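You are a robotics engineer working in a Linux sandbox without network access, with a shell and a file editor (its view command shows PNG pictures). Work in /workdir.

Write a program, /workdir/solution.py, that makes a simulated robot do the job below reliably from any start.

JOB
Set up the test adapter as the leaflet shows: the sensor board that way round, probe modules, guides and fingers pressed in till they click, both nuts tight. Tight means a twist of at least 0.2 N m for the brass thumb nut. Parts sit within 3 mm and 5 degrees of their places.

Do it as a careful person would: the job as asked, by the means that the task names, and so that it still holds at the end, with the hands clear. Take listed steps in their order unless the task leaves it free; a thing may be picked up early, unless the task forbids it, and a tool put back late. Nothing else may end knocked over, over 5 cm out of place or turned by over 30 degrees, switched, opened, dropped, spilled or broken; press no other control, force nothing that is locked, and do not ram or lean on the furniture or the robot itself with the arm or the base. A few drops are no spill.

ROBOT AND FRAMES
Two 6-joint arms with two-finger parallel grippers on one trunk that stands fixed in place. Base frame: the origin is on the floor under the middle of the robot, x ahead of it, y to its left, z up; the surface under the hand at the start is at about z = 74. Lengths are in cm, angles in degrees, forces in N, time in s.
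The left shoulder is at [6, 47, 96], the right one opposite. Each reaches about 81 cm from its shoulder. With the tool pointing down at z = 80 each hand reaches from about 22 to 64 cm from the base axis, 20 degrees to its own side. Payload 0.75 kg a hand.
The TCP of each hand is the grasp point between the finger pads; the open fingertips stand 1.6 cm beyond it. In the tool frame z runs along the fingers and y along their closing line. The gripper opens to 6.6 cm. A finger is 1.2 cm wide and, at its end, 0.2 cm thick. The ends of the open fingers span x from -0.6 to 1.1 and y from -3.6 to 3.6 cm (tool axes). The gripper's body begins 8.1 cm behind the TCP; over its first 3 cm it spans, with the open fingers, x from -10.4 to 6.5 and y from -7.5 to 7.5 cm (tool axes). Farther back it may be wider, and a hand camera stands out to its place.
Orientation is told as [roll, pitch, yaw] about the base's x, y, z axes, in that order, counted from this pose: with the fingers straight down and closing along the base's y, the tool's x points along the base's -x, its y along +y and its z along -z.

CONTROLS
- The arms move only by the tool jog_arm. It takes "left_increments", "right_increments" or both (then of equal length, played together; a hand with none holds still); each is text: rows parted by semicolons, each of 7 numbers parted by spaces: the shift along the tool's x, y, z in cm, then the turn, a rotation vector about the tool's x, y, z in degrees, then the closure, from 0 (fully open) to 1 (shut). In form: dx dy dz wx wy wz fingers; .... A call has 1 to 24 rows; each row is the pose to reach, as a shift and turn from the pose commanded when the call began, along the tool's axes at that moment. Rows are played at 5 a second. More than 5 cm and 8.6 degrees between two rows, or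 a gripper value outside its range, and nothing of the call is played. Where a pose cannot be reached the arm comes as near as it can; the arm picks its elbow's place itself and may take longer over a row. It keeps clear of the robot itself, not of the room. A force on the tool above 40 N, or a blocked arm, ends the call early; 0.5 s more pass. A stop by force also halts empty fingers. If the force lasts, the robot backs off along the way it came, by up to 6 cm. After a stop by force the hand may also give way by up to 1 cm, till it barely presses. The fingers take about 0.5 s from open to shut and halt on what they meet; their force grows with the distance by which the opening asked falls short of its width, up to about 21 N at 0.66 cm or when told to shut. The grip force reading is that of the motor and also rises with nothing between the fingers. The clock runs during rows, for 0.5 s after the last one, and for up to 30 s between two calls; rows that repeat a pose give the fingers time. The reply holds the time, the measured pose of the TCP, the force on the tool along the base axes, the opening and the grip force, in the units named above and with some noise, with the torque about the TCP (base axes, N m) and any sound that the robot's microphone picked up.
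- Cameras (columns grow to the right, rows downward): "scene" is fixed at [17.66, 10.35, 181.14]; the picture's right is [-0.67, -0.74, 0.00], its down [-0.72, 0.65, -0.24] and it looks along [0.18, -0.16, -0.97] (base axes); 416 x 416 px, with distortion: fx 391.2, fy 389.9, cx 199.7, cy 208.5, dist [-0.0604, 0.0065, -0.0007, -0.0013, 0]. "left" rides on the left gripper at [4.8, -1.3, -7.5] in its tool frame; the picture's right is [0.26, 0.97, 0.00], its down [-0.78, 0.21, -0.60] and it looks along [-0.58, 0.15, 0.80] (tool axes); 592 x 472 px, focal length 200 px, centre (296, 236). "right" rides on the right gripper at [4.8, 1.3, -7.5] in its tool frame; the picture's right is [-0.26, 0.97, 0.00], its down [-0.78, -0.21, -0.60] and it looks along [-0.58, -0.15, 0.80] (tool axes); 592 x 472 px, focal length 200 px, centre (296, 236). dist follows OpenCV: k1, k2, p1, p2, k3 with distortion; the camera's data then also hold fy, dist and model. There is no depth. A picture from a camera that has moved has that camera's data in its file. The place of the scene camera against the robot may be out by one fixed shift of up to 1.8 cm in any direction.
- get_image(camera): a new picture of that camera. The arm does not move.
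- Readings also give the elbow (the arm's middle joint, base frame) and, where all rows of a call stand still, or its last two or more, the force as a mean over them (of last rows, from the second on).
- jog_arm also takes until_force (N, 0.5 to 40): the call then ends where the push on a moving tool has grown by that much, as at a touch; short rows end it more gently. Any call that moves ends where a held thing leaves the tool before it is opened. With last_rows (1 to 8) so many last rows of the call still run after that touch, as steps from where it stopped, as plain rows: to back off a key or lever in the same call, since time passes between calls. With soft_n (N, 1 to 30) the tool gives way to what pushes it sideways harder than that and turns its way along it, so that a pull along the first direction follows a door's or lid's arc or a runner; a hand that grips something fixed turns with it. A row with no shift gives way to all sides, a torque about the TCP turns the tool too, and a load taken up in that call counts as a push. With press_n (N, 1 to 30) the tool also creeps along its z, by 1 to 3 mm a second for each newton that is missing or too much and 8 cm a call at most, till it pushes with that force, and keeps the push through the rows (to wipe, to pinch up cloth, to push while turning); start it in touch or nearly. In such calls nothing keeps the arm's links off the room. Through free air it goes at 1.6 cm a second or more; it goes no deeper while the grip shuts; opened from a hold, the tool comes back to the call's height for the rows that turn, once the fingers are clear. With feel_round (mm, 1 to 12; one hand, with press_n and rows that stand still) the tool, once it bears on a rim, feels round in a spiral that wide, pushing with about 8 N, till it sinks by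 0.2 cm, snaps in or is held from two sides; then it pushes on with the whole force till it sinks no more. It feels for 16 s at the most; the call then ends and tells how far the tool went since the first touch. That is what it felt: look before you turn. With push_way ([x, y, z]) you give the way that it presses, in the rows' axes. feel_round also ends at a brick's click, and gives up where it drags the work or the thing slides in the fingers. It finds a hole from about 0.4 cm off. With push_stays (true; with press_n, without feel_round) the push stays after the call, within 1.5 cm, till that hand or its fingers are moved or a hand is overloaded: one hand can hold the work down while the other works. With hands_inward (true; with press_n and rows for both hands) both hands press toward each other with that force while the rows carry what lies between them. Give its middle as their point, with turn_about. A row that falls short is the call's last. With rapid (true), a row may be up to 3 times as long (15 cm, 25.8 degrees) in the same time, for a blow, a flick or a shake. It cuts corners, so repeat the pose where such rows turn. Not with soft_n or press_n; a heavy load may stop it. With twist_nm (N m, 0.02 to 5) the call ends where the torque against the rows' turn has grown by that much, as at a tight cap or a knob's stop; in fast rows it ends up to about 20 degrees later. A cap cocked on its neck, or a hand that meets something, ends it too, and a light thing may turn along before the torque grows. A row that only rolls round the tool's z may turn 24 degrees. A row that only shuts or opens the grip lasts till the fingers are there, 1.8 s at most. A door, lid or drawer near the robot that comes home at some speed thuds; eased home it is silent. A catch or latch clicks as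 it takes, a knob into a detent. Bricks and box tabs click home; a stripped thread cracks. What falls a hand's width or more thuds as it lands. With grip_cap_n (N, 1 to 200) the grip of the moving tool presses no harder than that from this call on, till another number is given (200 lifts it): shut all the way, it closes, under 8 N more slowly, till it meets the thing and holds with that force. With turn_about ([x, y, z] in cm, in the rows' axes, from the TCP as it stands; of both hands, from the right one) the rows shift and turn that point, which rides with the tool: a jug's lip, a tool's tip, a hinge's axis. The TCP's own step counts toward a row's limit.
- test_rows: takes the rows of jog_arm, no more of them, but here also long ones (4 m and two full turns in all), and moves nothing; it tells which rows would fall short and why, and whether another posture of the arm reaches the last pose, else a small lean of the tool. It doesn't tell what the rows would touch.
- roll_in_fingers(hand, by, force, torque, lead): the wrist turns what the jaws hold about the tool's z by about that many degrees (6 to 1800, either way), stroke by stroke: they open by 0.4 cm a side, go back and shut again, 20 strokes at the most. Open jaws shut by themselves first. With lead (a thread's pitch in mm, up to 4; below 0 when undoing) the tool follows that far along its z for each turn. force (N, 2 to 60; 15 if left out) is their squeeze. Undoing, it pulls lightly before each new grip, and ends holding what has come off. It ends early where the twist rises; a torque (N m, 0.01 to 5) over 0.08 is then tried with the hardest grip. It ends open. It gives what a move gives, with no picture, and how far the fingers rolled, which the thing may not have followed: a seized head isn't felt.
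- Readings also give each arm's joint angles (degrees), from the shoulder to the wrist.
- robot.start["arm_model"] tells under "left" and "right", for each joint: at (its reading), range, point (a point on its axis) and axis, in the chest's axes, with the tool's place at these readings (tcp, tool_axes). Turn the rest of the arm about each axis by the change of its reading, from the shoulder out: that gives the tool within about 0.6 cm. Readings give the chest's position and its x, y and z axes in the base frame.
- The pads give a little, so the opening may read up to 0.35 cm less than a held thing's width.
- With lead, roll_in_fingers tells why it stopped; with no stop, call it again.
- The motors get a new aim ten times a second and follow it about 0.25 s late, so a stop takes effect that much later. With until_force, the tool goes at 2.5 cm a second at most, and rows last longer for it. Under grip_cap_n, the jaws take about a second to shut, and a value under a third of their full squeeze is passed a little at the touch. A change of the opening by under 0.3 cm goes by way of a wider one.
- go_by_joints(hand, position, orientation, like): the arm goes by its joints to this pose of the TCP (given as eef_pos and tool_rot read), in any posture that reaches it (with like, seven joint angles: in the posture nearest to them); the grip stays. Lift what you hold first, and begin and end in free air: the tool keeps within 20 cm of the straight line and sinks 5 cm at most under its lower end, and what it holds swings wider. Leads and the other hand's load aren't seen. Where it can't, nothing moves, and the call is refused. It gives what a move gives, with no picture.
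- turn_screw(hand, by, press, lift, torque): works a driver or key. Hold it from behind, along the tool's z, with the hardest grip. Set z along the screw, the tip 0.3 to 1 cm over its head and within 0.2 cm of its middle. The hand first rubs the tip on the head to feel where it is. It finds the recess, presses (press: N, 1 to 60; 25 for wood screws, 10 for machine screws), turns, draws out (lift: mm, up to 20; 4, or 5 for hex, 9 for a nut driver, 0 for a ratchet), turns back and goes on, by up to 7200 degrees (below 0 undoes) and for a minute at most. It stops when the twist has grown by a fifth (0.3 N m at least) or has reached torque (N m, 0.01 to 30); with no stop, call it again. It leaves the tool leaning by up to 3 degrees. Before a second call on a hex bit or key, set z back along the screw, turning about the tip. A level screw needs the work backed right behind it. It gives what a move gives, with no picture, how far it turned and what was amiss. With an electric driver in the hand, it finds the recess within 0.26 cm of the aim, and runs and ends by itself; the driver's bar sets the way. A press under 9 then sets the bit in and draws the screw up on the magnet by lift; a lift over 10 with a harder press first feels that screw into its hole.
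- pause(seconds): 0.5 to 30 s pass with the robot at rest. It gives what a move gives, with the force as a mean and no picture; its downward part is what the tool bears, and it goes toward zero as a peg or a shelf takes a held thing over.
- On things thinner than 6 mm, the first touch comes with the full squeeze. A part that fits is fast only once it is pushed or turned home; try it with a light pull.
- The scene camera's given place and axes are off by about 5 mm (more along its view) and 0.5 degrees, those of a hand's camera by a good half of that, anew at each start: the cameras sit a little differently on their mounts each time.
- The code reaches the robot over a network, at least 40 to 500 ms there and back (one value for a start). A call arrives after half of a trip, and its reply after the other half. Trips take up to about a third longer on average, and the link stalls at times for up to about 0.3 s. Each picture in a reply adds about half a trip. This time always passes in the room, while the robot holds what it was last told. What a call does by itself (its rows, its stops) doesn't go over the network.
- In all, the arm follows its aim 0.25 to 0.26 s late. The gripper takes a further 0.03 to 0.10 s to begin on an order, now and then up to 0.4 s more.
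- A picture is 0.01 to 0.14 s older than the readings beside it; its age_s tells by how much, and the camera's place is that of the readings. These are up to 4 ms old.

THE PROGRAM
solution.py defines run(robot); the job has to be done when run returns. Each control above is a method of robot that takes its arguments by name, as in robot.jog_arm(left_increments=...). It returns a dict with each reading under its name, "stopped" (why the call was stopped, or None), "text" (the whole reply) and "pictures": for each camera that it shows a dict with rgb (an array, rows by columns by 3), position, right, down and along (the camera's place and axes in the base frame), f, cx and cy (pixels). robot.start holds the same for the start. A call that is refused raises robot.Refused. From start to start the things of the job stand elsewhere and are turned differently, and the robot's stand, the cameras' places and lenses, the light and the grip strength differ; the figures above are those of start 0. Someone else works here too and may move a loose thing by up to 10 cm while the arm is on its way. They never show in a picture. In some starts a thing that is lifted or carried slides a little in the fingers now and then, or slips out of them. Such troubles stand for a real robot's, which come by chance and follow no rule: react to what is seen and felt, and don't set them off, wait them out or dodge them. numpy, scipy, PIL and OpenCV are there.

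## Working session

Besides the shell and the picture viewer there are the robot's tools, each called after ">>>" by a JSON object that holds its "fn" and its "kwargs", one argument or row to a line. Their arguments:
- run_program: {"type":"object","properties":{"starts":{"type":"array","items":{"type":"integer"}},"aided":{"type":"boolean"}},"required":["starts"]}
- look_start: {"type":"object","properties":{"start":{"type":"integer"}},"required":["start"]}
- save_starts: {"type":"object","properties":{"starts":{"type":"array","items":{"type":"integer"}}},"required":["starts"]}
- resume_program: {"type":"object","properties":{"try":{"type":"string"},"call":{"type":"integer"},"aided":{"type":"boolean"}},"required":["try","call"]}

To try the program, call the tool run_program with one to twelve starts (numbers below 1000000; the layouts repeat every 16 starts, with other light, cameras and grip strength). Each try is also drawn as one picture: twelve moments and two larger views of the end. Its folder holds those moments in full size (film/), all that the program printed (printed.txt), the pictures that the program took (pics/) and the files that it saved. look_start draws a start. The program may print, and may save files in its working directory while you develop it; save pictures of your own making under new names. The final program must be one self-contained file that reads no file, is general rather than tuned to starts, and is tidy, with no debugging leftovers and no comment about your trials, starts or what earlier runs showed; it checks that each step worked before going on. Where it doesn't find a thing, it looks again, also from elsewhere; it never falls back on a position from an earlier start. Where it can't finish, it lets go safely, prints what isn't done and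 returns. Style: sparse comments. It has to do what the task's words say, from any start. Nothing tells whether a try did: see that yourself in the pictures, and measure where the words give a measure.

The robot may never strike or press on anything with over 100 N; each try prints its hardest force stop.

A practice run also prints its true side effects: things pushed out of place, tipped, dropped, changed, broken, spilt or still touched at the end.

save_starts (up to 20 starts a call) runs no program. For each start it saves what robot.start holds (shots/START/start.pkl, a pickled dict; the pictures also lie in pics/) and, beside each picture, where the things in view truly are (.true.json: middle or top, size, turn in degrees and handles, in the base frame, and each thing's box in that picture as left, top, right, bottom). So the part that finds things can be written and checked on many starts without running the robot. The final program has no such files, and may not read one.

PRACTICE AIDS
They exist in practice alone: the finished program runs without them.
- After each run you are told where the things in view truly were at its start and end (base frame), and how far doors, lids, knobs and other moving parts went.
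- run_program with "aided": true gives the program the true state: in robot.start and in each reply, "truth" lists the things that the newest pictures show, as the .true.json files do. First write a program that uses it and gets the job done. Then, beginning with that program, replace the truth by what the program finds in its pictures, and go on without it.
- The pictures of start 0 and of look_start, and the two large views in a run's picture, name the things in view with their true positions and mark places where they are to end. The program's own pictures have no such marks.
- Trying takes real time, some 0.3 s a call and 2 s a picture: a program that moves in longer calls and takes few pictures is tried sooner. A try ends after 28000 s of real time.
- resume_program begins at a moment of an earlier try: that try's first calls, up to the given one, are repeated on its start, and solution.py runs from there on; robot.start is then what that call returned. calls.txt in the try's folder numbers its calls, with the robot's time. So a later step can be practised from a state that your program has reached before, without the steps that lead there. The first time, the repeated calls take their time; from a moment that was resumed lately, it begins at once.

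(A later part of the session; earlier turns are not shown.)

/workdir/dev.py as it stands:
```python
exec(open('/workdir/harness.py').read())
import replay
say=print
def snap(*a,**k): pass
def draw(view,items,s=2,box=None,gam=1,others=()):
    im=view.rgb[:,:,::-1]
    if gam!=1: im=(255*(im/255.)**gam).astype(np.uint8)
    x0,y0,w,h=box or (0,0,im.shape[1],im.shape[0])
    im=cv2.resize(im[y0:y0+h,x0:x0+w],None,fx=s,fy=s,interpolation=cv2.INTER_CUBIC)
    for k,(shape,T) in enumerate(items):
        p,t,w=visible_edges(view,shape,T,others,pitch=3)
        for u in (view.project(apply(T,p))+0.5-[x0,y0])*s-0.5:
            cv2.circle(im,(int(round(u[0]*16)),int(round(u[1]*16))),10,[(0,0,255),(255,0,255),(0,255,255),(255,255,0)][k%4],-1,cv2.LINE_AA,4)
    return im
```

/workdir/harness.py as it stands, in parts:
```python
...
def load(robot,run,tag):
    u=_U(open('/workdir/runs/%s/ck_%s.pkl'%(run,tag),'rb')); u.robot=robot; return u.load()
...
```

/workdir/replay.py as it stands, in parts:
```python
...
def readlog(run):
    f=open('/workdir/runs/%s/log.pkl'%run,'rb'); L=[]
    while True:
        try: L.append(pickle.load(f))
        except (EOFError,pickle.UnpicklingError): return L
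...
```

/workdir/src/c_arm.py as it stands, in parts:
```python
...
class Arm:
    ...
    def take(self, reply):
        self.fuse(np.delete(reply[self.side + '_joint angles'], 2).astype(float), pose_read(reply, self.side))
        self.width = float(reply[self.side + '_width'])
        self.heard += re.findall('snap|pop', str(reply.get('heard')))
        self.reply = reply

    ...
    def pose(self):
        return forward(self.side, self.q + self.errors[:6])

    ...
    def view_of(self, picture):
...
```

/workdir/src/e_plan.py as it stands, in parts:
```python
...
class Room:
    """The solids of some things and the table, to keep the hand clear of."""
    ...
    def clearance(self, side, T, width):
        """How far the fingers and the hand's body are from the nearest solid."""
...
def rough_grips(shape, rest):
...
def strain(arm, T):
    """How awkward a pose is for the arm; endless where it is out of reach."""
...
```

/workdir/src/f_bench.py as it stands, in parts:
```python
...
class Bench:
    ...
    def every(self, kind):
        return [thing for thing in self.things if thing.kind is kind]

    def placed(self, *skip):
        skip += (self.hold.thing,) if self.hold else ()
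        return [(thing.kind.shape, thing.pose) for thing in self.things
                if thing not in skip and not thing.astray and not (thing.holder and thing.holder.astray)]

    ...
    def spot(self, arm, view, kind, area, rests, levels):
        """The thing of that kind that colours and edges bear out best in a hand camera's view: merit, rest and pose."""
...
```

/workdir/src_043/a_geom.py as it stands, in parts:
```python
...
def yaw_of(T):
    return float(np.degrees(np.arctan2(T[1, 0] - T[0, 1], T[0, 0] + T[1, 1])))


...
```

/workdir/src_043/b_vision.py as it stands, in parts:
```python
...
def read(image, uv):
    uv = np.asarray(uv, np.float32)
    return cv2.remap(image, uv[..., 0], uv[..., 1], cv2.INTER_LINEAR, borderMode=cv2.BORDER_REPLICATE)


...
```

```bash
cd /workdir; cat src/b_wcolour.py; cat src/a_geom.py; cat sm.sh sec.sh; ls runs | tail -12; nproc
```

```text
# ----------------------------------------------------- colour-based vision
# Colours are told against the green mat, which takes out the light and the camera's cast.

HUES = {'red': (-6, 0.35), 'brown': (-43, 0.25), 'orange': (-42, 0.6), 'yellow': (-79, 0.38), 'green': (-149, 0.48),
        'blue': (117, 0.26)}


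def step_up(value, low, high):
    return np.clip((value - low) / (high - low), 0, 1)


def shade(view, colour):
    """How much each pixel looks like that colour."""
    if not hasattr(view, 'tones'):
        log = np.log(view.image + 8)
        some = log[::4, ::4].reshape(-1, 3)
        green = (some[:, 1] > some[:, 0] + 0.12) & (some[:, 1] > some[:, 2] - 0.02) & (some[:, 1] > 3.9)
        log -= np.median(some[green], 0) if green.sum() > 50 else np.log([112, 145, 122]).astype(np.float32)
        view.tones, view.shades = (log[..., 0] - log[..., 1], log[..., 2] - log[..., 1], log.mean(2)), {}
    if colour not in view.shades:
        red, blue, light = view.tones
        depth = np.hypot(red - 0.23, blue - 0.14)
        if colour in HUES:
            hue, least = HUES[colour]
            off = wrap(np.degrees(np.arctan2(blue - 0.14, red - 0.23)) - hue)
            likeness = step_up(depth, 0.7 * least, 1.2 * least) * step_up(np.abs(off), 30, 15)
        elif colour == 'mat':
            likeness = step_up(np.hypot(red, blue), 0.17, 0.1) * step_up(light, -0.9, -0.65)
        elif colour == 'black':
            likeness = step_up(light, -0.3, -0.6) * step_up(depth, 0.3, 0.18)
        else:
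            likeness = step_up(light, *((0.0, 0.25) if colour == 'white' else (-0.75, -0.5))) * step_up(depth, 0.21, 0.13)
        view.shades[colour] = np.where(view.free > 0, likeness, 0.3).astype(np.float32)
    return view.shades[colour]


def tint(view, colour, points):
    """The mean likeness to a colour at the points (last but one axis)."""
    uv = view.project(points)
    flat = uv.reshape(-1, uv.shape[-2], 2)
    found = [read(shade(view, colour), part) for part in np.array_split(flat, len(flat) // 30000 + 1)]
    return np.vstack(found).mean(1).reshape(uv.shape[:-2])


def patch(centre, size, z, count=(3, 3)):
    xs, ys = (c + s * ((np.arange(n) + 0.5) / n - 0.5) for c, s, n in zip(centre, size, count))
    return corners(xs, ys, (z,))


def rim(centre, size, z, count=16):
    turn = (np.arange(count) + 0.5) * 2 * np.pi / count
    way = np.c_[np.cos(turn), np.sin(turn)]
    return np.c_[centre + way / np.abs(way).max(1)[:, None] * size / 2, np.full(count, z)]


def likeness(view, spots, places, turn):
    """How well a pattern of coloured spots, turned like that, fits at each of the places."""
    total = 0.0
    for colour, points, weight in spots:
        found = tint(view, colour, places[:, None] + points @ turn.T)
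        total = total + (weight * found if weight > 0 else -weight * (1 - found))
    return total / sum(abs(weight) for _, _, weight in spots)


def hunt(view, spots, area, z, yaws, count=1):
    """The poses in an area (middle, half size) at which a pattern fits best, with their scores."""
    colour, points, _ = spots[0]
    size = np.ptp(points[:, :2], axis=0).max()
    pitch = float(np.clip(size / 7, 0.35, 1.2))
    places = corners(*(np.arange(c - h, c + h + 1e-6, pitch) for c, h in zip(*area)), (z,))
    places = places[tint(view, colour, places[:, None] + np.vstack([points[::3] @ rz(a).T for a in (0, 60, 120)])) > 0.2]
    if not len(places):
        return []
    scores = np.array([likeness(view, spots, places, rz(yaw)) for yaw in yaws])
    found, around = [], corners((-1, 0, 1), (-1, 0, 1), (0,))
    while len(found) < count and scores.max() > 0.35:
        i, k = np.unravel_index(scores.argmax(), scores.shape)
        place, yaw, turn = places[k], yaws[i], np.ptp(yaws[:2]) / 2
        for scale in (0.6, 0.4, 0.25, 0.15):
            near, turns = place + around * pitch * scale, yaw + turn * scale * np.array([0, -2, 2])
            tried = np.array([likeness(view, spots, near, rz(a)) for a in turns])
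            i, k = np.unravel_index(tried.argmax(), tried.shape)
            place, yaw = near[k], turns[i]
        found.append((float(tried.max()), frame(place, rz(yaw))))
        scores[:, np.linalg.norm(places - place, axis=1) < max(1.6, size / 2)] = 0
    return found


def solids(shape):
    """The corners of each solid of a shape."""
    circle = np.array([rz(angle)[:2, 0] for angle in range(0, 360, 30)])
    return [corners(*box.T) for box in shape.boxes] + [
        np.vstack([np.c_[(x, y) + r * circle, np.full(12, z)] for z in (z0, z1)]) for x, y, z0, z1, r in shape.drums]


def cover(view, paint, pose, reach):
    """Slides a thing's painted outline over the picture, by up to reach; returns the best match and the pose there.

    The paint lists the solids with their colours; a solid without one may look like anything.
    """
    height = apply(inv(pose), view.pose[:3, 3])[2]
    uv = view.project(pose[:3, 3] + np.eye(3) * [1, 1, 0])
    per_cm = (uv[:2] - uv[2]).T
    rim_px, reach_px = (int(cm * np.linalg.norm(per_cm, 2)) + 1 for cm in (0.5, reach))
    outlines = [view.project(apply(pose, points)) for _, points in paint]
    low = np.vstack(outlines).min(0).astype(int) - rim_px
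    size = np.vstack(outlines).max(0).astype(int) + rim_px + 2 - low
    if size.max() > 400:
        return 0.0, pose
    labels, colours = np.zeros(size[::-1], np.uint8), list(dict.fromkeys(colour for colour, _ in paint))
    for k in sorted(range(len(paint)), key=lambda k: -abs(paint[k][1][:, 2].mean() - height)):
        hull = cv2.convexHull(np.rint((outlines[k] - low) * 8).astype(np.int32))
        cv2.fillConvexPoly(labels, hull, 1 + colours.index(paint[k][0]), shift=3)
    around = cv2.dilate(labels, cv2.getStructuringElement(cv2.MORPH_ELLIPSE, (2 * rim_px + 1,) * 2)) > 0
    window = np.dstack(np.meshgrid(*(np.arange(a - reach_px, a + n + reach_px) for a, n in zip(low, size))))
    vague, total = labels == 1 + (colours + [None]).index(None), 0.0
    for k, colour in enumerate(colours):
        if colour:
            template = np.where(labels == k + 1, 1.0, -0.7 * (around & ~vague)).astype(np.float32)
            total = total + cv2.matchTemplate(read(shade(view, colour), window), template, cv2.TM_CCORR)
    _, best, _, at = cv2.minMaxLoc(total)
    return best / max(((labels > 0) & ~vague).sum(), 1), shifted(pose, np.r_[np.linalg.solve(per_cm, np.subtract(at, reach_px)), 0])
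"""Assembles the test adapter with two soft arms, guided by the hand cameras."""
import re

import cv2
import numpy as np
from scipy.optimize import linear_sum_assignment
from scipy.spatial import ConvexHull
from scipy.spatial.transform import Rotation

UP = np.array([0.0, 0.0, 1.0])
DOWN = np.diag([-1.0, 1.0, -1.0])
TABLE = 74.0


# ---------------------------------------------------------------- geometry

def rot(vector):
    return cv2.Rodrigues(np.radians(np.asarray(vector, float)))[0]


def unrot(matrix):
    return Rotation.from_matrix(matrix).as_rotvec(degrees=True)


def rx(angle):
    return rot([angle, 0, 0])


def ry(angle):
    return rot([0, angle, 0])


def rz(angle):
    return rot([0, 0, angle])


def frame(place=(0, 0, 0), turn=None):
    T = np.eye(4)
    T[:3, 3] = place
    if turn is not None:
        T[:3, :3] = turn
    return T


def inv(T):
    return frame(-T[:3, :3].T @ T[:3, 3], T[:3, :3].T)


def apply(T, points):
    return np.asarray(points, float) @ T[:3, :3].T + T[:3, 3]


def shifted(T, by):
    return frame(by) @ T


def nudge(T, step):
    """T shifted and turned along its own axes."""
    return T @ frame(step[:3], rot(step[3:]))


def between(A, B):
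    """The step with which nudge(A, step) is B."""
    D = inv(A) @ B
    return np.r_[D[:3, 3], unrot(D[:3, :3])]


def norm(v):
    return float(np.linalg.norm(v))


def unit(v):
    return np.asarray(v, float) / max(norm(v), 1e-9)


def corners(xs, ys, zs):
    return np.array([(x, y, z) for x in xs for y in ys for z in zs], float)


def wrap(angle, period=360.0):
    return (angle + period / 2) % period - period / 2


def yaw_of(T):
    return float(np.degrees(np.arctan2(T[1, 0] - T[0, 1], T[0, 0] + T[1, 1])))


def lean_of(T):
    return float(np.degrees(np.arccos(np.clip(T[2, 2], -1, 1))))


def leaning(heading, tilt, spin=0.0):
    """Tool axes: fingers tilted from straight down toward the heading, then spun."""
    return rz(heading) @ ry(-tilt) @ rz(spin) @ DOWN


# -------------------------------------------------------------- kinematics

SHOULDER = np.array([6.0, -47.0, 96.0])
UPPER, FORE, HAND = np.array([5.955, 0.0, 30.0]), 30.0, 19.98
MIRROR = np.diag([1.0, -1.0, 1.0, 1.0])
FLANGE = ry(-90) @ DOWN


def sided(side, T):
    return MIRROR @ T @ MIRROR if side == 'left' else T


def forward(side, q):
    upper = rz(q[0]) @ ry(q[1])
    fore = upper @ ry(q[2] - 90)
    R = fore @ rx(q[3]) @ ry(q[4]) @ rx(q[5]) @ FLANGE
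    return sided(side, frame(SHOULDER + upper @ UPPER + fore[:, 0] * FORE + R[:, 2] * HAND, R))


def jacobian(side, q):
    """The tool's shift (cm) and turn (degrees) along the base's axes, per degree of each joint."""
    T = forward(side, q)
    moved = [forward(side, q + 0.01 * e) for e in np.eye(6)]
    return np.array([np.r_[M[:3, 3] - T[:3, 3], unrot(M[:3, :3] @ T[:3, :3].T)] for M in moved]).T / 0.01


def wrist_of(side, T):
    T = sided(side, T)
    return T[:3, 3] - HAND * T[:3, 2] - SHOULDER


def arm_joints(w):
    """Waist, shoulder and elbow for a place of the wrist, told from the shoulder."""
    a, d = norm(UPPER), norm(w)
    crank = np.degrees(np.arctan2(UPPER[0], UPPER[2]))
    bend = np.degrees(np.arccos(np.clip((d * d - a * a - FORE ** 2) / (2 * a * FORE), -1, 1)))
    rise = np.degrees(np.arcsin(w[2] / d) + np.arccos(np.clip((d * d + a * a - FORE ** 2) / (2 * a * d), -1, 1)))
    return np.array([np.degrees(np.arctan2(w[1], w[0])), 90 - crank - rise, bend + crank])


def joints_for(side, T, near=None):
    """Joint angles for a pose: the wrist nearest to near, or else with the least forearm roll."""
    q = arm_joints(wrist_of(side, T))
    E = (rz(q[0]) @ ry(q[1] + q[2] - 90)).T @ sided(side, T)[:3, :3] @ FLANGE.T
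    w = np.degrees([np.arctan2(E[1, 0], -E[2, 0]), np.arccos(np.clip(E[0, 0], -1, 1)), np.arctan2(E[0, 1], E[0, 2])])
    other = wrap(w * [1, -1, 1] + [180, 0, 180])
    if near is None:
        return np.r_[q, w if abs(w[0]) < 115 else other]
    return np.r_[q, min((w, other), key=lambda v: norm(v - near[3:]))]
#!/bin/bash
# sm.sh RUN : one line per seat, with halts
for d in runs/$1*; do echo "#### $d"; python3 - $d/out.txt <<'P'
import sys,re
cur=None;out=[]
for l in open(sys.argv[1]):
    l=re.sub(r'\s+',' ',l)
    if l.startswith('====='):
        m=re.match(r'===== (.*) \[.*attempt (\d+) call (\d+)',l); n=''.join(w[:3] for w in m.group(1).split()[:2])
        out.append('| %s@%s%s'%(n,m.group(3),'' if m.group(2)=='0' else '(retry)'))
    elif l.startswith('land'): out.append('.')
    elif l.startswith(' loosen'): out.append('LOOSE')
    elif l.startswith('level'): out.append('l')
    elif l.startswith('press'): out.append('P')
    elif 'staged' in l: out.append('S')
    elif l.startswith('salvage'): out.append('SALV')
    elif l.startswith('DROP'): out.append('DROP')
    elif l.startswith('HALT') and 'purpose' in l: pass
    elif l.startswith('HALT'): out.append('<'+l[5:].strip()+'>')
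    elif '<<' in l:
        for w in ('pop','thud','40 N','out of reach','crack','blocked'):
            if w in l: out.append('!'+w)
    elif l.startswith(('STOPPED','END','REFUSED')): out.append(l)
print(' '.join(out).replace(' .','.'))
P
done
#!/bin/bash
# sec.sh run from_regex [nlines] : filtered log from first match
tr -s ' ' < /workdir/runs/$1/out.txt | grep -v "^ base\|^cpu\|^ open\|^ host" | awk -v p="$2" '$0~p{f=1} f' | head -${3:-60} | cut -c1-${4:-150}
045_start16
046_start17
046_start25
046_start36
046_start47
047_start17
048_start17
049_start17
050_start16
050_start20
050_start31
050_start40
2
```

```bash
cd /workdir; grep -h "^grip" runs/04[3-9]*/out.txt runs/050*/out.txt | awk '{print $4, $2}' | sort -n | awk '{a[$1]=a[$1]" "$2} END{for(k in a) print k":"a[k]}' | cut -c1-400; ./sm.sh 050 | cut -c1-2500
```

```text
2.60: 2.46 2.48 2.49 2.50 2.50 2.51 2.51
1.76: 0.00 1.56 1.57 1.57 1.57 1.58 1.58 1.58 1.59 1.59 1.60 1.60 1.60 1.61 1.62 1.62 1.62 1.63 1.63 1.63 1.65 1.65 1.65 1.65 1.65 1.66 1.66 1.66 1.66 1.67 1.67 1.67 1.67 1.68 1.68 1.68 1.69 1.69 1.69 1.69 1.70 1.70
1.49: 1.39
3.60: 3.51 3.52 3.52 3.53 3.54 3.54 3.55 3.57
3.70: 3.54 3.58 3.59 3.63
2.90: 2.75
1.20: 1.06 1.07 1.08 1.08 1.11
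5.04: 4.90 4.91 4.91 4.91 4.91 4.93 4.93 4.94 4.94 4.95
3.17: 3.09
2.73: 2.94
0.60: 0.45 0.46 0.46 0.46 0.46 0.46 0.47 0.47 0.47 0.47 0.48 0.48 0.48 0.48 0.48 0.48 0.48 0.48 0.48 0.49 0.49 0.49 0.49 0.49 0.49 0.49 0.49 0.49 0.49 0.49 0.49 0.49 0.49 0.49 0.50 0.50 0.50 0.50 0.50 0.50 0.50 0.51 0.51 0.51 0.51 0.51 0.51 0.52 0.52
3.46: 0.00 0.00
1.50: 1.37 1.38 1.38 1.39
1.60: 1.41 1.43 1.44 1.44 1.45 1.45 1.45 1.45 1.45 1.45 1.45 1.45 1.46 1.46 1.46 1.47 1.48 1.49
3.84: 3.68 3.69 3.70 3.70 3.71 3.72 3.73 3.74
3.39: 3.24 3.24 3.25 3.25 3.25 3.26 3.26 3.26 3.27 3.27 3.28 3.29 3.30 3.30
1.70: 1.28 1.28 1.29 1.53 1.54 1.54 1.55 1.55 1.55 1.55 1.55 1.55 1.56 1.56 1.56 1.56 1.56 1.56 1.56 1.56 1.56 1.57 1.57 1.57 1.57 1.57 1.57 1.57 1.58 1.58 1.59
3.00: 2.97
1.80: 1.78
3.20: 3.06 3.07 3.08 3.09 3.09 3.09 3.10 3.10
2.50: 2.31 2.32 2.33 2.33 2.33 2.33 2.33 2.33 2.35 2.37 2.47 2.48 2.48 2.49 2.49 2.50 2.51
#### runs/050_start16
| redpro@31 DROP | redpro@43(retry) <no grip gets at the red probe module> | redpro@51(retry) <no grip gets at the red probe module> | redpro@53(retry) <no grip gets at the red probe module> | redpro@55(retry) <no grip gets at the red probe module> | redpro@57(retry) <no grip gets at the red probe module> | redpro@59(retry) <no grip gets at the red probe module> | redpro@61(retry) <no grip gets at the red probe module> | redpro@63(retry) <no grip gets at the red probe module> STOPPED the red probe module could not be fitted  | blupro@68. | yelpro@94.. | yelpro@136. | redpro@163. | blupro@189 DROP | blupro@201(retry) <the blue probe module is not where it was> | blupro@214(retry). | shosle@262 DROP | shosle@274(retry) S <the short sleeve is not where it was> | shosle@325(retry) S <the short sleeve is not where it was> | shosle@342(retry) <no grip gets at the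 short sleeve> | shosle@368(retry) <no grip gets at the short sleeve> | shosle@370(retry) <no grip gets at the short sleeve> | shosle@372(retry) <no grip gets at the short sleeve> | shosle@374(retry) <no grip gets at the short sleeve> | shosle@376(retry) <no grip gets at the short sleeve> STOPPED the short sleeve could not be fitted  END calls 381 
#### runs/050_start20
| redpro@40 DROP | redpro@52(retry) S !out of reach <the right arm was stopped on its way> | redpro@66(retry) S !out of reach <the right arm was stopped on its way> | redpro@71(retry) SALV S. | blupro@148 DROP | blupro@162(retry) S S. | yelpro@233 DROP | yelpro@247(retry) <the yellow probe module is not where it was> | yelpro@260(retry) S. | yelpro@314 DROP | yelpro@328(retry) SALV S. | redpro@418. | blupro@453 DROP | blupro@465(retry) <the blue probe module is not where it was> | blupro@478(retry). | shosle@521 DROP | shosle@534(retry). | shosle@568. | car@600 DROP | car@614(retry).. l | gui@668. | gui@698 S. | senboa@737 DROP | senboa@751(retry) <the sensor board is not where it was> | senboa@762(retry) <the sensor board is nowhere to be seen> | senboa@831(retry) <the sensor board is nowhere to be seen> | senboa@904(retry) <the sensor board is nowhere to be seen> | senboa@977(retry) <the sensor board is nowhere to be seen> | senboa@1047(retry) <the sensor board is nowhere to be seen> | senboa@1120(retry) <the sensor board is nowhere to be seen> | senboa@1193(retry) <the sensor board is nowhere to be seen> STOPPED the sensor board could not be fitted  END calls 1266 
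#### runs/050_start31
| redpro@47 <the right arm was stopped on its way> | redpro@55(retry) S. | blupro@115. | yelpro@148 DROP | yelpro@161(retry) <the yellow probe module is not where it was> | yelpro@176(retry) S S. | yelpro@269. | redpro@305 DROP | redpro@319(retry) <the red probe module is not where it was> | redpro@332(retry). | blupro@385 DROP | blupro@399(retry) <the blue probe module is not where it was> | blupro@412(retry) S. | shosle@466.. | shosle@498 DROP !thud | shosle@517(retry) !out of reach <the left arm was stopped on its way> | shosle@581(retry) !out of reach <the left arm was stopped on its way> | shosle@589(retry) SALV. | car@644 <the left arm was stopped on its way> | car@658(retry) <the carrier is nowhere to be seen> | car@727(retry) <the carrier is nowhere to be seen> | car@790(retry) <the carrier is nowhere to be seen> | car@849(retry) <the carrier is nowhere to be seen> | car@911(retry) <the carrier is nowhere to be seen> | car@975(retry) <the carrier is nowhere to be seen> | car@1034(retry) <the carrier is nowhere to be seen> | car@1096(retry) <the carrier is nowhere to be seen> STOPPED the carrier could not be fitted  END calls 1164 
#### runs/050_start40
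| redpro@29. | blupro@62 DROP | blupro@76(retry) S. | yelpro@134. | yelpro@161 DROP | yelpro@173(retry) <the yellow probe module is not where it was> | yelpro@186(retry) SALV S. | redpro@323. | blupro@359 DROP | blupro@371(retry). | shosle@429 DROP | shosle@441(retry) S.......... <the short sleeve does not go into its hole> | shosle@579(retry). | shosle@616 DROP | shosle@631(retry) !40 N <the left arm was stopped on its way> | shosle@648(retry) !40 N <the left arm was stopped on its way> | shosle@651(retry) <the left arm was stopped on its way> | shosle@654(retry) !40 N <the left arm was stopped on its way> | shosle@657(retry). | car@677. l | gui@709.. <the guide has turned too far in the fingers> | gui@754(retry) <the guide is not where it was> | gui@767(retry) S. | gui@816 S. | senboa@858. | talsle@887 DROP | talsle@901(retry) SALV <the grip on the tall sleeve went wrong> | talsle@922(retry) SALV <the grip on the tall sleeve went wrong> | talsle@937(retry) SALV.. | talsle@1022 DROP | talsle@1037(retry). | bar@1070 S. l P | nut@1145 DROP !thud | nut@1159(retry). | nut@1292 DROP | nut@1304(retry) S <the nut is not where it was> | nut@1335(retry). | whifin@1482 DROP !thud | whifin@1497(retry) <no grip gets at the white finger> | whifin@1505(retry) <no grip gets at the white finger> | whifin@1507(retry) <no grip gets at the white finger> | whifin@1509(retry) <no grip gets at the white finger> | whifin@1511(retry) <no grip gets at the white finger> | whifin@1513(retry) <no grip gets at the white finger> | whifin@1515(retry) <no grip gets at the white finger> | whifin@1517(retry) <no grip gets at the white finger> STOPPED the white finger could not be fitted  | orafin@1522. | whifin@1553. END calls 1584 
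```

```bash
cd /workdir; cat src/d_parts.py; ./sec.sh 050_start16 "===== red" 45 190 | grep -v "^ cand" | head -30; ./sec.sh 050_start40 "===== white.*attempt 1" 60 190 | grep -v "^ cand" | head -14; cat replay.py
```

```text
# ----------------------------------------------------------------- the parts
# Each frame has x across the thing, y along it to the left, and z = 0 at the face it rests on.

STUD, STUD_TOP = 9.5, 8.4
SHORT, PLATE, TALL, BRIDGE = 1.8, 0.8, 3.0, 1.0


def base_shape():
    shape = Shape().box((0, 0), (8.97, 22.92), -2.2, 0, foot=0, sides=0.4)
    for k in range(6):
        shape.rect((0, (2.5 - k) * 1.9), (2.01, 1.23), 0, 0.7)
    for i in (-1, 1):
        shape.drum((0, i * STUD), 0.395, 0, 6.5, top=0, foot=0.5).drum((0, i * STUD), 0.36, 6.5, STUD_TOP, foot=0)
        shape.box((0, i * 12.57), (2.38, 2.2), -2.2, -1.7, foot=0, sides=0)
    return shape


def module_shape():
    shape = Shape().box((0, 0), (2.59, 1.49), 0, 1.39, top=0.5).box((0, 0), (1.8, 1.0), -0.67, 0, top=0)
    return shape.solid((0, 0), (1.6, 0.6), 1.39, 2.5)


def guide_shape():
    shape = Shape().solid((0, 0), (3.2, 1.2), 0, 1.06).solid((0, 0), (3.2, 0.46), 0, 1.6)
    shape.box((0, 0), (2.0, 0.6), -0.6, 0, top=0)
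    outline = [(-0.6, 0), (-0.6, 1.06), (-0.23, 1.6), (0.23, 1.6), (0.6, 1.06), (0.6, 0)]
    for k, (y, z) in enumerate(outline):
        shape.line((-1.6, y, z), (1.6, y, z), 1.0 if z < 0.5 else 0.6)
        for x in (-1.6, 1.6):
            shape.line((x, y, z), (x, *outline[k - 1]))
    return shape


def sleeve_shape(height):
    return Shape().drum((0, 0), 0.88, 0, height).ring((0, 0), 0.455, height, 0.6)


def nut_shape():
    return Shape().drum((0, 0), 1.25, 0.4, 1.4).drum((0, 0), 0.75, 0, 0.4, 0, 0, 0).ring((0, 0), 0.42, 1.4, 0.6)


def carrier_shape():
    shape = Shape().box((0, 0), (5.57, 21.6), 0, PLATE, foot=0.6).rect((0, 0), (3.08, 11.58), PLATE)
    shape.boxes.clear()
    for i in (-1, 1):
        shape.solid((0, i * 8.28), (5.6, 5.04), 0, PLATE).solid((i * 2.17, 0), (1.26, 12.0), 0, PLATE)
        shape.rect((0, i * 6.83), (2.05, 0.7), PLATE).ring((0, i * STUD), 0.46, PLATE)
        shape.line((i * 2.81, -6.1, 1.25), (i * 2.81, 6.1, 1.25), 0.4).solid((i * 2.6, 0), (0.4, 12.3), PLATE, 1.2)
    return shape


def board_shape():
    shape = Shape().box((0, 0), (4.6, 12.4), 0, 0.16, foot=0.3, sides=0)
    return shape.box((0, 0), (2.39, 3.0), 0.16, 1.56, foot=0.6).box((0, -5.42), (3.17, 0.79), 0.16, 1.16)


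def bridge_shape():
    shape = Shape().box((0, 0), (3.6, 21.6), 0, BRIDGE, foot=0.6)
    for y, radius in ((-STUD, 0.43), (-4.2, 0.32), (0, 0.32), (4.2, 0.32), (STUD, 0.43)):
        shape.ring((0, y), radius, BRIDGE)
    return shape


def pin_shape(length):
    shape = Shape().drum((0, 0), 0.78, 0, 1.4, foot=0.7).drum((0, 0), 0.28, 0.55 - length, 0, top=0, foot=0)
    return shape.drum((0, 0), 0.1, -length, 0.55 - length, top=0, sides=2.0, foot=1.0, flare=0.18)


def tray_shape():
    return Shape().box((0, 0), (9.97, 17.95), 0, 1.2, foot=0.6)


def block_shape():
    return Shape().box((0, 0), (5.0, 12.0), 0, 4.2, foot=0.6)


def leaflet_shape():
    shape = Shape()
    for k in range(3):
        shape.solid((0.4 + 3.5 * k, 0), (0.6, 42), 7 * k, 7 * k + 7)
    return shape
===== red probe module [0. 4.75 0. ] attempt 0 call 31
plan red probe module direct 5.06 ('right', 64, 51)
go right [ 46.26 -19.73 82.7 ] floor 81.0 least 1.00 wanted 0.90 19
sight red probe module share 0.83 n 134 tint 1.00 [ 0.02 0.82 -0. -0.12 -0.12 1.54] #16
 hover [0.09 0.09 1.8 ] slant -0.05 3.8
grip 1.57 of 1.70 [ 0.12 -0. 0.03 -0.15 -0.24 -0.11]
 held 0.87 0.87 n 50 [-0.01 0.01 0.08 0.55 -0.46 0.47] 1.57 #17
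go right [58.75 0.39 82.45] floor 81.0 least 2.03 wanted 1.00 21
DROP red probe module at [55.7 -4.86 81.46]
HALT dropped on purpose
===== red probe module [0. 4.75 0. ] attempt 1 call 43
go right [52.59 -9.37 88.73] floor 81.0 least 1.00 wanted 0.90 13
 spot 1.95 (1, array([ 67.08, -16.5 , 74.74])) #18 TRUE [66.3, -16.9, 74.7] y-45 t90 [44.8, -23.5, 76.1] y-107 t0
go right [ 63.52 -19.75 85.55] floor 86.0 least 1.00 wanted 0.90 9
 spot 2.10 (1, array([ 67.1 , -16.35, 74.74])) #19 TRUE [66.3, -16.9, 74.7] y-45 t90 [44.8, -23.5, 76.1] y-107 t0
plan red probe module direct inf
HALT no grip gets at the red probe module
===== red probe module [0. 4.75 0. ] attempt 2 call 51
plan red probe module direct inf
HALT no grip gets at the red probe module
===== red probe module [0. 4.75 0. ] attempt 3 call 53
plan red probe module direct inf
HALT no grip gets at the red probe module
===== red probe module [0. 4.75 0. ] attempt 4 call 55
plan red probe module direct inf
HALT no grip gets at the red probe module
===== red probe module [0. 4.75 0. ] attempt 5 call 57
plan red probe module direct inf
HALT no grip gets at the red probe module
===== red probe module [0. 4.75 0. ] attempt 6 call 59
===== white finger [0. 4.2 6.6] attempt 1 call 1497
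go right [ 60.44 -21.68 88.03] floor 81.0 least 1.00 wanted 0.90 14
 spot 1.44 (0, array([ 57.89, -18.12, 77.17])) #239
go right [ 55.74 -20.82 84.75] floor 81.0 least 1.00 wanted 0.90 10
 spot 1.67 (2, array([ 64.15, -14.32, 76.02])) #240
plan white finger direct inf
HALT no grip gets at the white finger
===== white finger [0. 4.2 6.6] attempt 2 call 1505
plan white finger direct inf
HALT no grip gets at the white finger
===== white finger [0. 4.2 6.6] attempt 3 call 1507
plan white finger direct inf
HALT no grip gets at the white finger
===== white finger [0. 4.2 6.6] attempt 4 call 1509
import pickle,os,sys
def readlog(run):
    f=open('/workdir/runs/%s/log.pkl'%run,'rb'); L=[]
    while True:
        try: L.append(pickle.load(f))
        except (EOFError,pickle.UnpicklingError): return L
class Done(BaseException): pass
class Fake:
    class Refused(Exception): pass
    def __init__(s,run): s.L=readlog(run); s.start=s.L[0][2]; s.k=0
    def __getattr__(s,name):
        def call(**kw):
            s.k+=1
            if s.k>=len(s.L): raise Done()
            n,k,r=s.L[s.k]; assert n==name,(s.k,n,name)
            if 'refused' in r: raise s.Refused(r['refused'])
            return r
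        return call
```

```bash
cd /workdir; cat > t50.py <<'E'
exec(open('dev.py').read())
job,seats=load(None,'050_start16','survey')
print([(t.kind.name,t.pose[:3,3],yaw_of(t.pose)) for t in job.things if t.kind in (LEAFLET,BASE)])
L=replay.readlog('050_start16'); arm=job.arms[1]
th=job.every(RED)[0]
for t in job.every(RED): print(t.pose[:3,3])
th=max(job.every(RED),key=lambda t:t.pose[1,3]); th.astray=True; th.holder=None
for n,(name,kw,r) in enumerate(L[:52]):
    if 'right_width' in r: arm.take(r)
    if name=='get_image' and kw['camera']=='right' and n>47:
        v=arm.view_of(r['pictures']['right']); area=((67,-16.4),(2.5,2.5))
        print(n); m,rest,pose=job.spot(arm,v,RED,area,RED.rests,[(TABLE,area,None)])
        cv2.imwrite('v/a.png',draw(v,[(RED.shape,pose)],2))
        print([ (t['name'],t['centre'],t.get('size'),t.get('yaw'),t.get('tilt')) for t in r['truth'] if 'leaf' in t['name']])
th.pose,th.rest,th.astray=pose,rest,False
room=Room(job.placed())
for g in rough_grips(RED.shape,rest)+rest.grips:
  for turn in RED.turns[:1]:
    T=pose@turn@g.pose; s=strain(arm,T)
    if s<np.inf: 
        c=room.clearance('right',T,g.width+.6)
        if min(c)>-1: print(g.rough,g.heading,g.tilt,'%.2f %.1f'%(g.width,s),np.array(c))
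E
python3 t50.py | cut -c1-200 | tail -50
```

```text
[('base', array([59.  , -3.86, 76.2 ]), 0.33746292415510953), ('leaflet', array([72.2 , -2.22, 74.  ]), 4.8)]
[ 46.61 -19.38  75.2 ]
[ 45.12 -23.94  75.2 ]
48
  cand red probe module 1 [ 67.84 -16.44  74.75] yaw -75 score 1.00 share 0.95 n 13
  cand red probe module 1 [ 67.77 -16.27  74.75] yaw -60 score 0.97 share 0.84 n 12
  cand red probe module 1 [ 67.86 -16.62  74.75] yaw -90 score 0.97 share 0.66 n 8
  cand red probe module 0 [ 67.14 -16.57  74.67] yaw 135 score 0.90 share 0.78 n 11
  cand red probe module 2 [ 66.63 -16.14  75.3 ] yaw -165 score 0.90 share 0.56 n 8
  cand red probe module 3 [ 67.34 -16.33  76.5 ] yaw 105 score 0.77 share 0.53 n 7
  spot 1.95 (1, array([ 67.08, -16.5 ,  74.74]))
[]
51
  cand red probe module 1 [ 67.92 -16.12  74.75] yaw -75 score 1.12 share 0.98 n 26
  cand red probe module 1 [ 67.85 -15.95  74.75] yaw -60 score 1.11 share 0.98 n 26
  cand red probe module 0 [ 67.59 -16.29  74.67] yaw 105 score 1.06 share 0.73 n 18
  cand red probe module 2 [ 66.93 -16.07  75.3 ] yaw -165 score 0.96 share 0.68 n 15
  cand red probe module 3 [ 67.47 -16.19  76.5 ] yaw 120 score 0.88 share 0.55 n 22
  spot 2.11 (1, array([ 67.1 , -16.35,  74.74]))
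[]
True 108 31 2.90 0.4 [-0.95 -0.62]
True 120 31 3.19 1.1 [-0.58  0.15]
True 120 39 3.19 0.2 [-0.89 -0.08]
True 132 39 3.60 1.1 [-0.43 -0.67]
```

View /workdir/v/a.png

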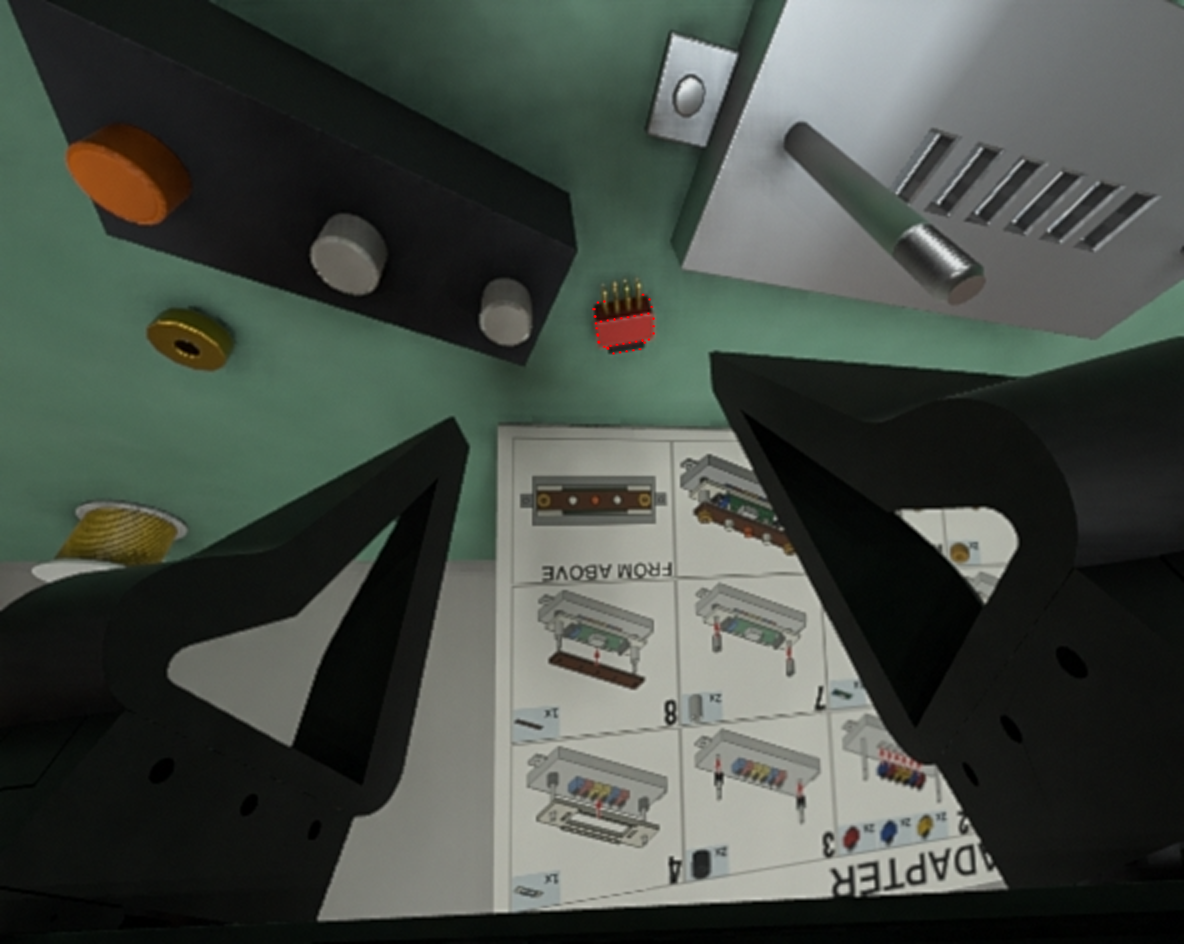

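```bash
cd /workdir; sed -n '/^def visible_edges/,$p' src/b_vision.py; ./sec.sh 050_start31 "===== carrier" 60 170 | head -40
```

```text
def visible_edges(view, shape, T, others=(), pitch=4.0):
    eye = apply(inv(T), view.pose[:3, 3])
    points, tangents, weights = shape.samples(eye, pitch / view.focal[0])
    local = apply(inv(view.pose) @ T, points)
    keep = (local[:, 2] > 1.5) & view.sees(view.pixels(local))
    points, tangents, weights = points[keep], tangents[keep], weights[keep]
    keep = ~shape.hides(eye, points, -0.025)
    for other, place in others:
        keep &= ~other.hides(apply(inv(place), view.pose[:3, 3]), apply(inv(place) @ T, points), 0.08)
    return points[keep], tangents[keep], weights[keep]


def edge_normals(view, C, points, tangents):
    uv = view.pixels(apply(C, points))
    along = view.pixels(apply(C, points + 0.02 * tangents)) - uv
    along /= np.maximum(np.linalg.norm(along, axis=1), 1e-9)[:, None]
    return uv, along[:, ::-1] * [1, -1]


def edge_offsets(view, uv, normals, reach):
    """Distance to the likeliest image edge along each normal, and its strength.

    The lens blurs light, not pixel values, so an edge lies where the light changes fastest.
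    """
    steps = np.arange(-reach - 2, reach + 2.01, 0.5)
    spots = uv[:, None] + steps[None, :, None] * normals[:, None]
    side = (normals[:, ::-1] * [1, -1])[:, None] * 1.3
    light = sum(read(view.light, spots + k * side) for k in (-1, 0, 1)) / 3
    g = np.sqrt(((light[:, 4:] - light[:, :-4]) ** 2).mean(2)) * view.sees(spots[:, 2:-2])
    level = ((light[:, 5:-1] + light[:, 1:-5]).mean(2) / 2 + 1e-4) ** (1 / 2.2)
    size = g[:, 1:-1] * 58 / (level + 0.02) ** 1.2 / (0.35 + 1.7 * level)
    peak = (g[:, 1:-1] >= g[:, :-2]) & (g[:, 1:-1] > g[:, 2:]) & (g[:, :-2] > 0) & (g[:, 2:] > 0)
    merit = peak * size / (size + 8) * np.exp(-0.5 * (steps[3:-3] / (0.7 * reach)) ** 2)
    k, n = merit.argmax(1), np.arange(len(g))
    a, b, c = g[n, k], g[n, k + 1], g[n, k + 2]
    offset = steps[k + 3] + 0.25 * np.clip((a - c) / np.minimum(a - 2 * b + c, -1e-9), -1, 1)
    return offset, np.where(merit.max(1) > 0, np.clip((size[n, k] - 1.2) / 4, 0, 1), 0)


def edge_jacobian(view, C, points, normals):
    """Change of the edge offsets per cm and degree along the shape's own axes."""
    local = apply(C, points)
    n = normals * view.focal
    g = np.c_[n, -(n * local[:, :2]).sum(1) / local[:, 2]] / local[:, 2:] @ C[:3, :3]
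    return np.c_[g, np.radians(np.cross(points, g))]


def refine(view, shape, T, prior, info, others=(), reaches=(6, 4, 3, 2, 2)):
    """Pulls the shape onto the picture's edges; prior and info say what was known."""
    share, count, total = 0.0, 0, info
    for reach in reaches:
        points, tangents, weights = visible_edges(view, shape, T, others)
        if len(points) < 6:
            return Fit(T, info, 0.0, 0)
        C = inv(view.pose) @ T
        uv, normals = edge_normals(view, C, points, tangents)
        offset, strength = edge_offsets(view, uv, normals, reach)
        J = edge_jacobian(view, C, points, normals)
        back, step = between(T, prior), np.zeros(6)
        for scale in (reach, reach / 2, max(reach / 4, 0.6), max(reach / 4, 0.6)):
            w = 0.7 * weights * strength / (1 + ((offset - J @ step) / scale) ** 2) ** 2
            total = J.T @ (J * w[:, None]) + info
            step = np.linalg.solve(total, J.T @ (w * offset) + info @ back)
        T = nudge(T, step)
        hit = weights * strength * np.exp(-0.5 * ((offset - J @ step) / 0.8) ** 2)
        share, count = float(hit.sum() / weights.sum()), float(hit.sum())
    return Fit(T, total, share, count)


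def spread(*sigmas):
    return np.diag(1 / np.square(np.hstack(sigmas).astype(float)))


def carried(info, D):
    """Information about a frame, told along the axes of the frame D within it."""
    R, p = D[:3, :3], D[:3, 3]
    A = np.zeros((6, 6))
    A[:3, :3] = A[3:, 3:] = R
    A[:3, 3:] = np.radians(np.cross(p, R.T).T)
    return A.T @ info @ A


def edge_field(view):
    """Per direction, how well an edge of that direction is borne out near each pixel."""
    if not hasattr(view, 'field'):
        dx, dy = (cv2.Sobel(view.image, cv2.CV_32F, i, 1 - i, scale=1 / 8) for i in (1, 0))
        xx, xy, yy = (dx * dx).mean(2), (dx * dy).mean(2), (dy * dy).mean(2)
        size = np.sqrt(xx + yy) / (0.35 + view.image.mean(2) / 150)
        angle = 0.5 * np.arctan2(2 * xy, xx - yy)
        strength = np.clip((size - 1.2) / 5, 0, 1)
        view.field = np.array([
            cv2.GaussianBlur(cv2.dilate((strength * np.cos(angle - k * np.pi / 12) ** 12).astype(np.float32),
                                        np.ones((3, 3), np.uint8)), (0, 0), 1.2) for k in range(12)])
        view.field[:, view.free == 0] = 0.3
    return view.field


def locate(view, shape, prior, info, others=(), tries=3):
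    """Searches the prior's range for the pose whose edges match best, then refines it."""
    points, tangents, weights = visible_edges(view, shape, prior, others, pitch=6.0)
    if len(points) < 6:
        return Fit(prior, info, 0.0, 0)
    field, rng = edge_field(view), np.random.default_rng(1)
    pick = rng.permutation(len(points))[:160]
    points, tangents, weights = points[pick], tangents[pick], weights[pick]
    C = inv(view.pose) @ prior
    normals = edge_normals(view, C, points, tangents)[1]
    bins = np.rint(np.arctan2(normals[:, 1], normals[:, 0]) * 12 / np.pi).astype(int) % 12
    root = np.linalg.cholesky(np.linalg.inv(info))

    def merit(z):
        steps = z @ root.T
        turns = Rotation.from_rotvec(steps[:, 3:], degrees=True).as_matrix()
        uv = np.rint(view.pixels(apply(C, points @ turns.transpose(0, 2, 1) + steps[:, None, :3]))).astype(int)
        found = field[bins, np.clip(uv[..., 1], 0, field.shape[1] - 1), np.clip(uv[..., 0], 0, field.shape[2] - 1)]
        return found @ weights / weights.sum() - 0.004 * (z ** 2).sum(1)

    z = np.vstack([np.zeros(6), rng.normal(size=(1500, 6))])
    z = z[np.argsort(-merit(z))[:24]]
    for width in (0.4, 0.3, 0.2, 0.12, 0.07):
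        trial = z[:, None] + width * rng.normal(size=(len(z), 40, 6))
        trial[:, 0] = z
        scores = merit(trial.reshape(-1, 6)).reshape(len(z), -1)
        z = trial[np.arange(len(z)), scores.argmax(1)][np.argsort(-scores.max(1))]
    starts = [prior]
    for candidate in z:
        T = nudge(prior, root @ candidate)
        gaps = [np.abs(view.project(apply(T, points)) - view.project(apply(S, points))).mean() for S in starts]
        if min(gaps) > 1.5 and len(starts) <= tries:
            starts.append(T)
    fits = [refine(view, shape, T, prior, info, others, (5, 3, 2, 2)) for T in starts]
    return max(fits, key=lambda f: f.share * min(1.0, f.count / max(g.count for g in fits) + 0.2 if f.count else 0)
               - 0.003 * between(prior, f.pose) @ info @ between(prior, f.pose))
===== carrier [0. 0. 1.8] attempt 0 call 644
plan carrier direct 2.80 ('left', 0, 43)
go left [44.7 38.58 81.26] floor 81.0 least 1.00 wanted 0.90 19
sight carrier share 0.76 n 149 tint 0.97 [ 0.32 -0.85 -0.07 -0.03 0.01 -2.85] #134
go left [44.84 37.48 81.19] floor 0.0 least 1.00 wanted 0.90 3
sight carrier share 0.74 n 154 tint 0.94 [-0. 0.05 -0.01 0.04 -0.04 -0.26] #135
 hover [0.23 0.03 1.98] slant -0.05 3.6
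 hover [0.1 0.07 1.81] slant -0.05 4.6
grip 4.90 of 5.04 [ 0.3 0.12 0.14 -0.07 -0.55 0.41]
 held 0.72 0.72 n 106 [ 0.04 0. 0.1 -0.06 0.45 -0.1 ] 4.9 #136
go left [57.91 4.43 88.82] floor 86.0 least 1.47 wanted 1.00 20
 << 658 jog_arm stopped in row 19 (left hand): the held thing left the tool; the commanded pose is now the measured one stopped in row 19 (left hand): the held thing left
HALT the left arm was stopped on its way
===== carrier [0. 0. 1.8] attempt 1 call 658
go left [52.77 5.05 88.74] floor 81.0 least 1.00 wanted 0.90 15
 cand carrier 0 [48.99 -6.18 74. ] yaw 25 score 0.80 share 0.55 n 72
 cand carrier 0 [68.97 0.12 75.2 ] yaw 3 score 0.58 share 0.24 n 18
 spot 1.35 (0, array([48.81, -5.52, 74.56])) #137 TRUE [49.1, -5.3, 76.0] y-59 t10
go left [ 24. 56. 100.] floor 81.0 least 1.00 wanted 0.90 24
go right [46.65 -9.38 91. ] floor 81.0 least 1.00 wanted 0.90 21
 cand carrier 0 [49.55 -4.78 74. ] yaw 37 score 0.81 share 0.55 n 86
 spot 1.35 (0, array([49.22, -4.76, 74.58])) #138 TRUE [49.1, -5.3, 76.0] y-59 t10
go right [45.78 -2.68 88. ] floor 81.0 least 1.00 wanted 0.90 6
 cand carrier 0 [38.49 -2.04 75.2 ] yaw 121 score 0.56 share 0.17 n 24
 spot 0.00 #139 TRUE [49.1, -5.3, 76.0] y-59 t10
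go right [ 54.14 -12.39 88. ] floor 81.0 least 1.00 wanted 0.90 7
 cand carrier 0 [49.17 -4.48 74. ] yaw 28 score 0.83 share 0.49 n 95
 cand carrier 0 [44.49 2.66 75.2 ] yaw 31 score 0.65 share 0.31 n 42
 cand carrier 0 [44.19 3.56 74. ] yaw 30 score 0.64 share 0.25 n 30
 cand carrier 0 [53.31 2.84 74. ] yaw 94 score 0.62 share 0.13 n 11
 cand carrier 0 [69.93 1.16 75.2 ] yaw 164 score 0.59 share 0.26 n 21
 spot 1.33 (0, array([48.99, -4.85, 74.59])) #140 TRUE [49.1, -5.3, 76.0] y-59 t10
go right [46.85 -8.71 91. ] floor 81.0 least 1.00 wanted 0.90 6
 cand carrier 0 [49.37 -4.82 74. ] yaw 38 score 0.77 share 0.54 n 92
 spot 1.31 (0, array([49.16, -4.78, 74.57])) #141 TRUE [49.1, -5.3, 76.0] y-59 t10
go right [ 24. -56. 100.] floor 81.0 least 1.00 wanted 0.90 22
go left [54.14 13.27 88.02] floor 81.0 least 1.00 wanted 0.90 22
 cand carrier 0 [47.49 -3.8 74. ] yaw 24 score 0.77 share 0.40 n 42
 cand carrier 0 [51.87 5.56 74. ] yaw 120 score 0.66 share 0.14 n 29
 cand carrier 0 [54.53 3.64 76.2 ] yaw 117 score 0.60 share 0.18 n 36
```

```bash
cd /workdir; ./sec.sh 050_start20 "===== sensor" 40 170
```

```text
===== sensor board [0. 0. 2.6] attempt 0 call 737
plan sensor board direct 3.71 ('left', -38.6, 43)
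go left [57.75 24.78 81.56] floor 81.0 least 1.00 wanted 0.90 12
sight sensor board share 0.75 n 157 tint 0.70 [ 0.45 1.04 0.02 0.05 -0.08 -1.4 ] #143
go left [58.3 25.79 81.58] floor 0.0 least 1.00 wanted 0.90 3
sight sensor board share 0.75 n 155 tint 0.67 [-0.01 -0. 0.02 0.03 -0.08 0.03] #144
 hover [0.1 0. 1.8] slant 0.18 2.9
grip 3.70 of 3.84 [ 0.05 0.02 -0.08 -0.18 0. 0.1 ]
 held 0.65 0.65 n 109 [ 0.02 -0.03 -0.2 0.7 -1.67 0.99] 3.7 #145
go left [57.92 -3.73 84.19] floor 86.0 least 1.44 wanted 1.00 27
DROP sensor board at [58.13 18.24 86.29]
HALT dropped on purpose
===== sensor board [0. 0. 2.6] attempt 1 call 751
go left [56.18 20.87 87.98] floor 81.0 least 1.00 wanted 0.90 15
 cand sensor board 0 [59.1 19.58 75.2 ] yaw -14 score 0.86 share 0.64 n 89
 cand sensor board 0 [59.82 19.22 74. ] yaw -29 score 0.71 share 0.37 n 45
 spot 1.50 (0, array([58.76, 19.05, 75.55])) #146 TRUE [59.3, 19.2, 75.8] y-100 t10
go left [55.76 22.96 90.98] floor 0.0 least 1.00 wanted 0.90 4
 cand sensor board 0 [58.86 19.78 75.2 ] yaw -17 score 0.86 share 0.62 n 72
 cand sensor board 0 [58.86 19.3 74. ] yaw -16 score 0.85 share 0.52 n 56
 spot 1.48 (0, array([58.75, 19.03, 75.55])) #147 TRUE [59.3, 19.2, 75.8] y-100 t10
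plan sensor board direct 3.38 ('left', -38.6, 43)
go left [58.63 20.27 81.56] floor 81.0 least 1.00 wanted 0.90 20
sight sensor board share 0.41 n 84 tint 0.49 [ 0.04 -0.34 -0. -0. -0.01 -2.61] #148
HALT the sensor board is not where it was
===== sensor board [0. 0. 2.6] attempt 2 call 762
go left [56.83 22.39 87.98] floor 81.0 least 1.00 wanted 0.90 18
 cand sensor board 0 [58.87 19.06 74. ] yaw -11 score 0.81 share 0.50 n 59
 cand sensor board 0 [58.81 19.9 75.2 ] yaw -23 score 0.74 share 0.60 n 73
 spot 1.19 (0, array([58.73, 18.91, 75.55])) #149 TRUE [59.3, 19.2, 75.8] y-100 t10
go left [55.74 22.82 90.98] floor 0.0 least 1.00 wanted 0.90 4
 cand sensor board 0 [58.83 19.16 74. ] yaw -11 score 0.91 share 0.54 n 59
 cand sensor board 0 [58.95 19.82 75.2 ] yaw -14 score 0.87 share 0.65 n 77
 spot 1.37 (0, array([58.74, 19.03, 75.56])) #150 TRUE [59.3, 19.2, 75.8] y-100 t10
go left [48.04 22.55 87.98] floor 81.0 least 1.00 wanted 0.90 8
 cand sensor board 0 [59.41 19.18 74. ] yaw -16 score 0.85 share 0.58 n 55
 cand sensor board 0 [58.45 19.72 75.2 ] yaw -18 score 0.83 share 0.59 n 56
 cand sensor board 0 [62.05 26.44 74. ] yaw 158 score 0.58 share 0.47 n 17
 cand sensor board 0 [61.15 27.46 75.2 ] yaw 168 score 0.58 share 0.42 n 17
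 spot 1.28 (0, array([59.48, 18.38, 74.36])) #151 TRUE [59.3, 19.2, 75.8] y-100 t10
```

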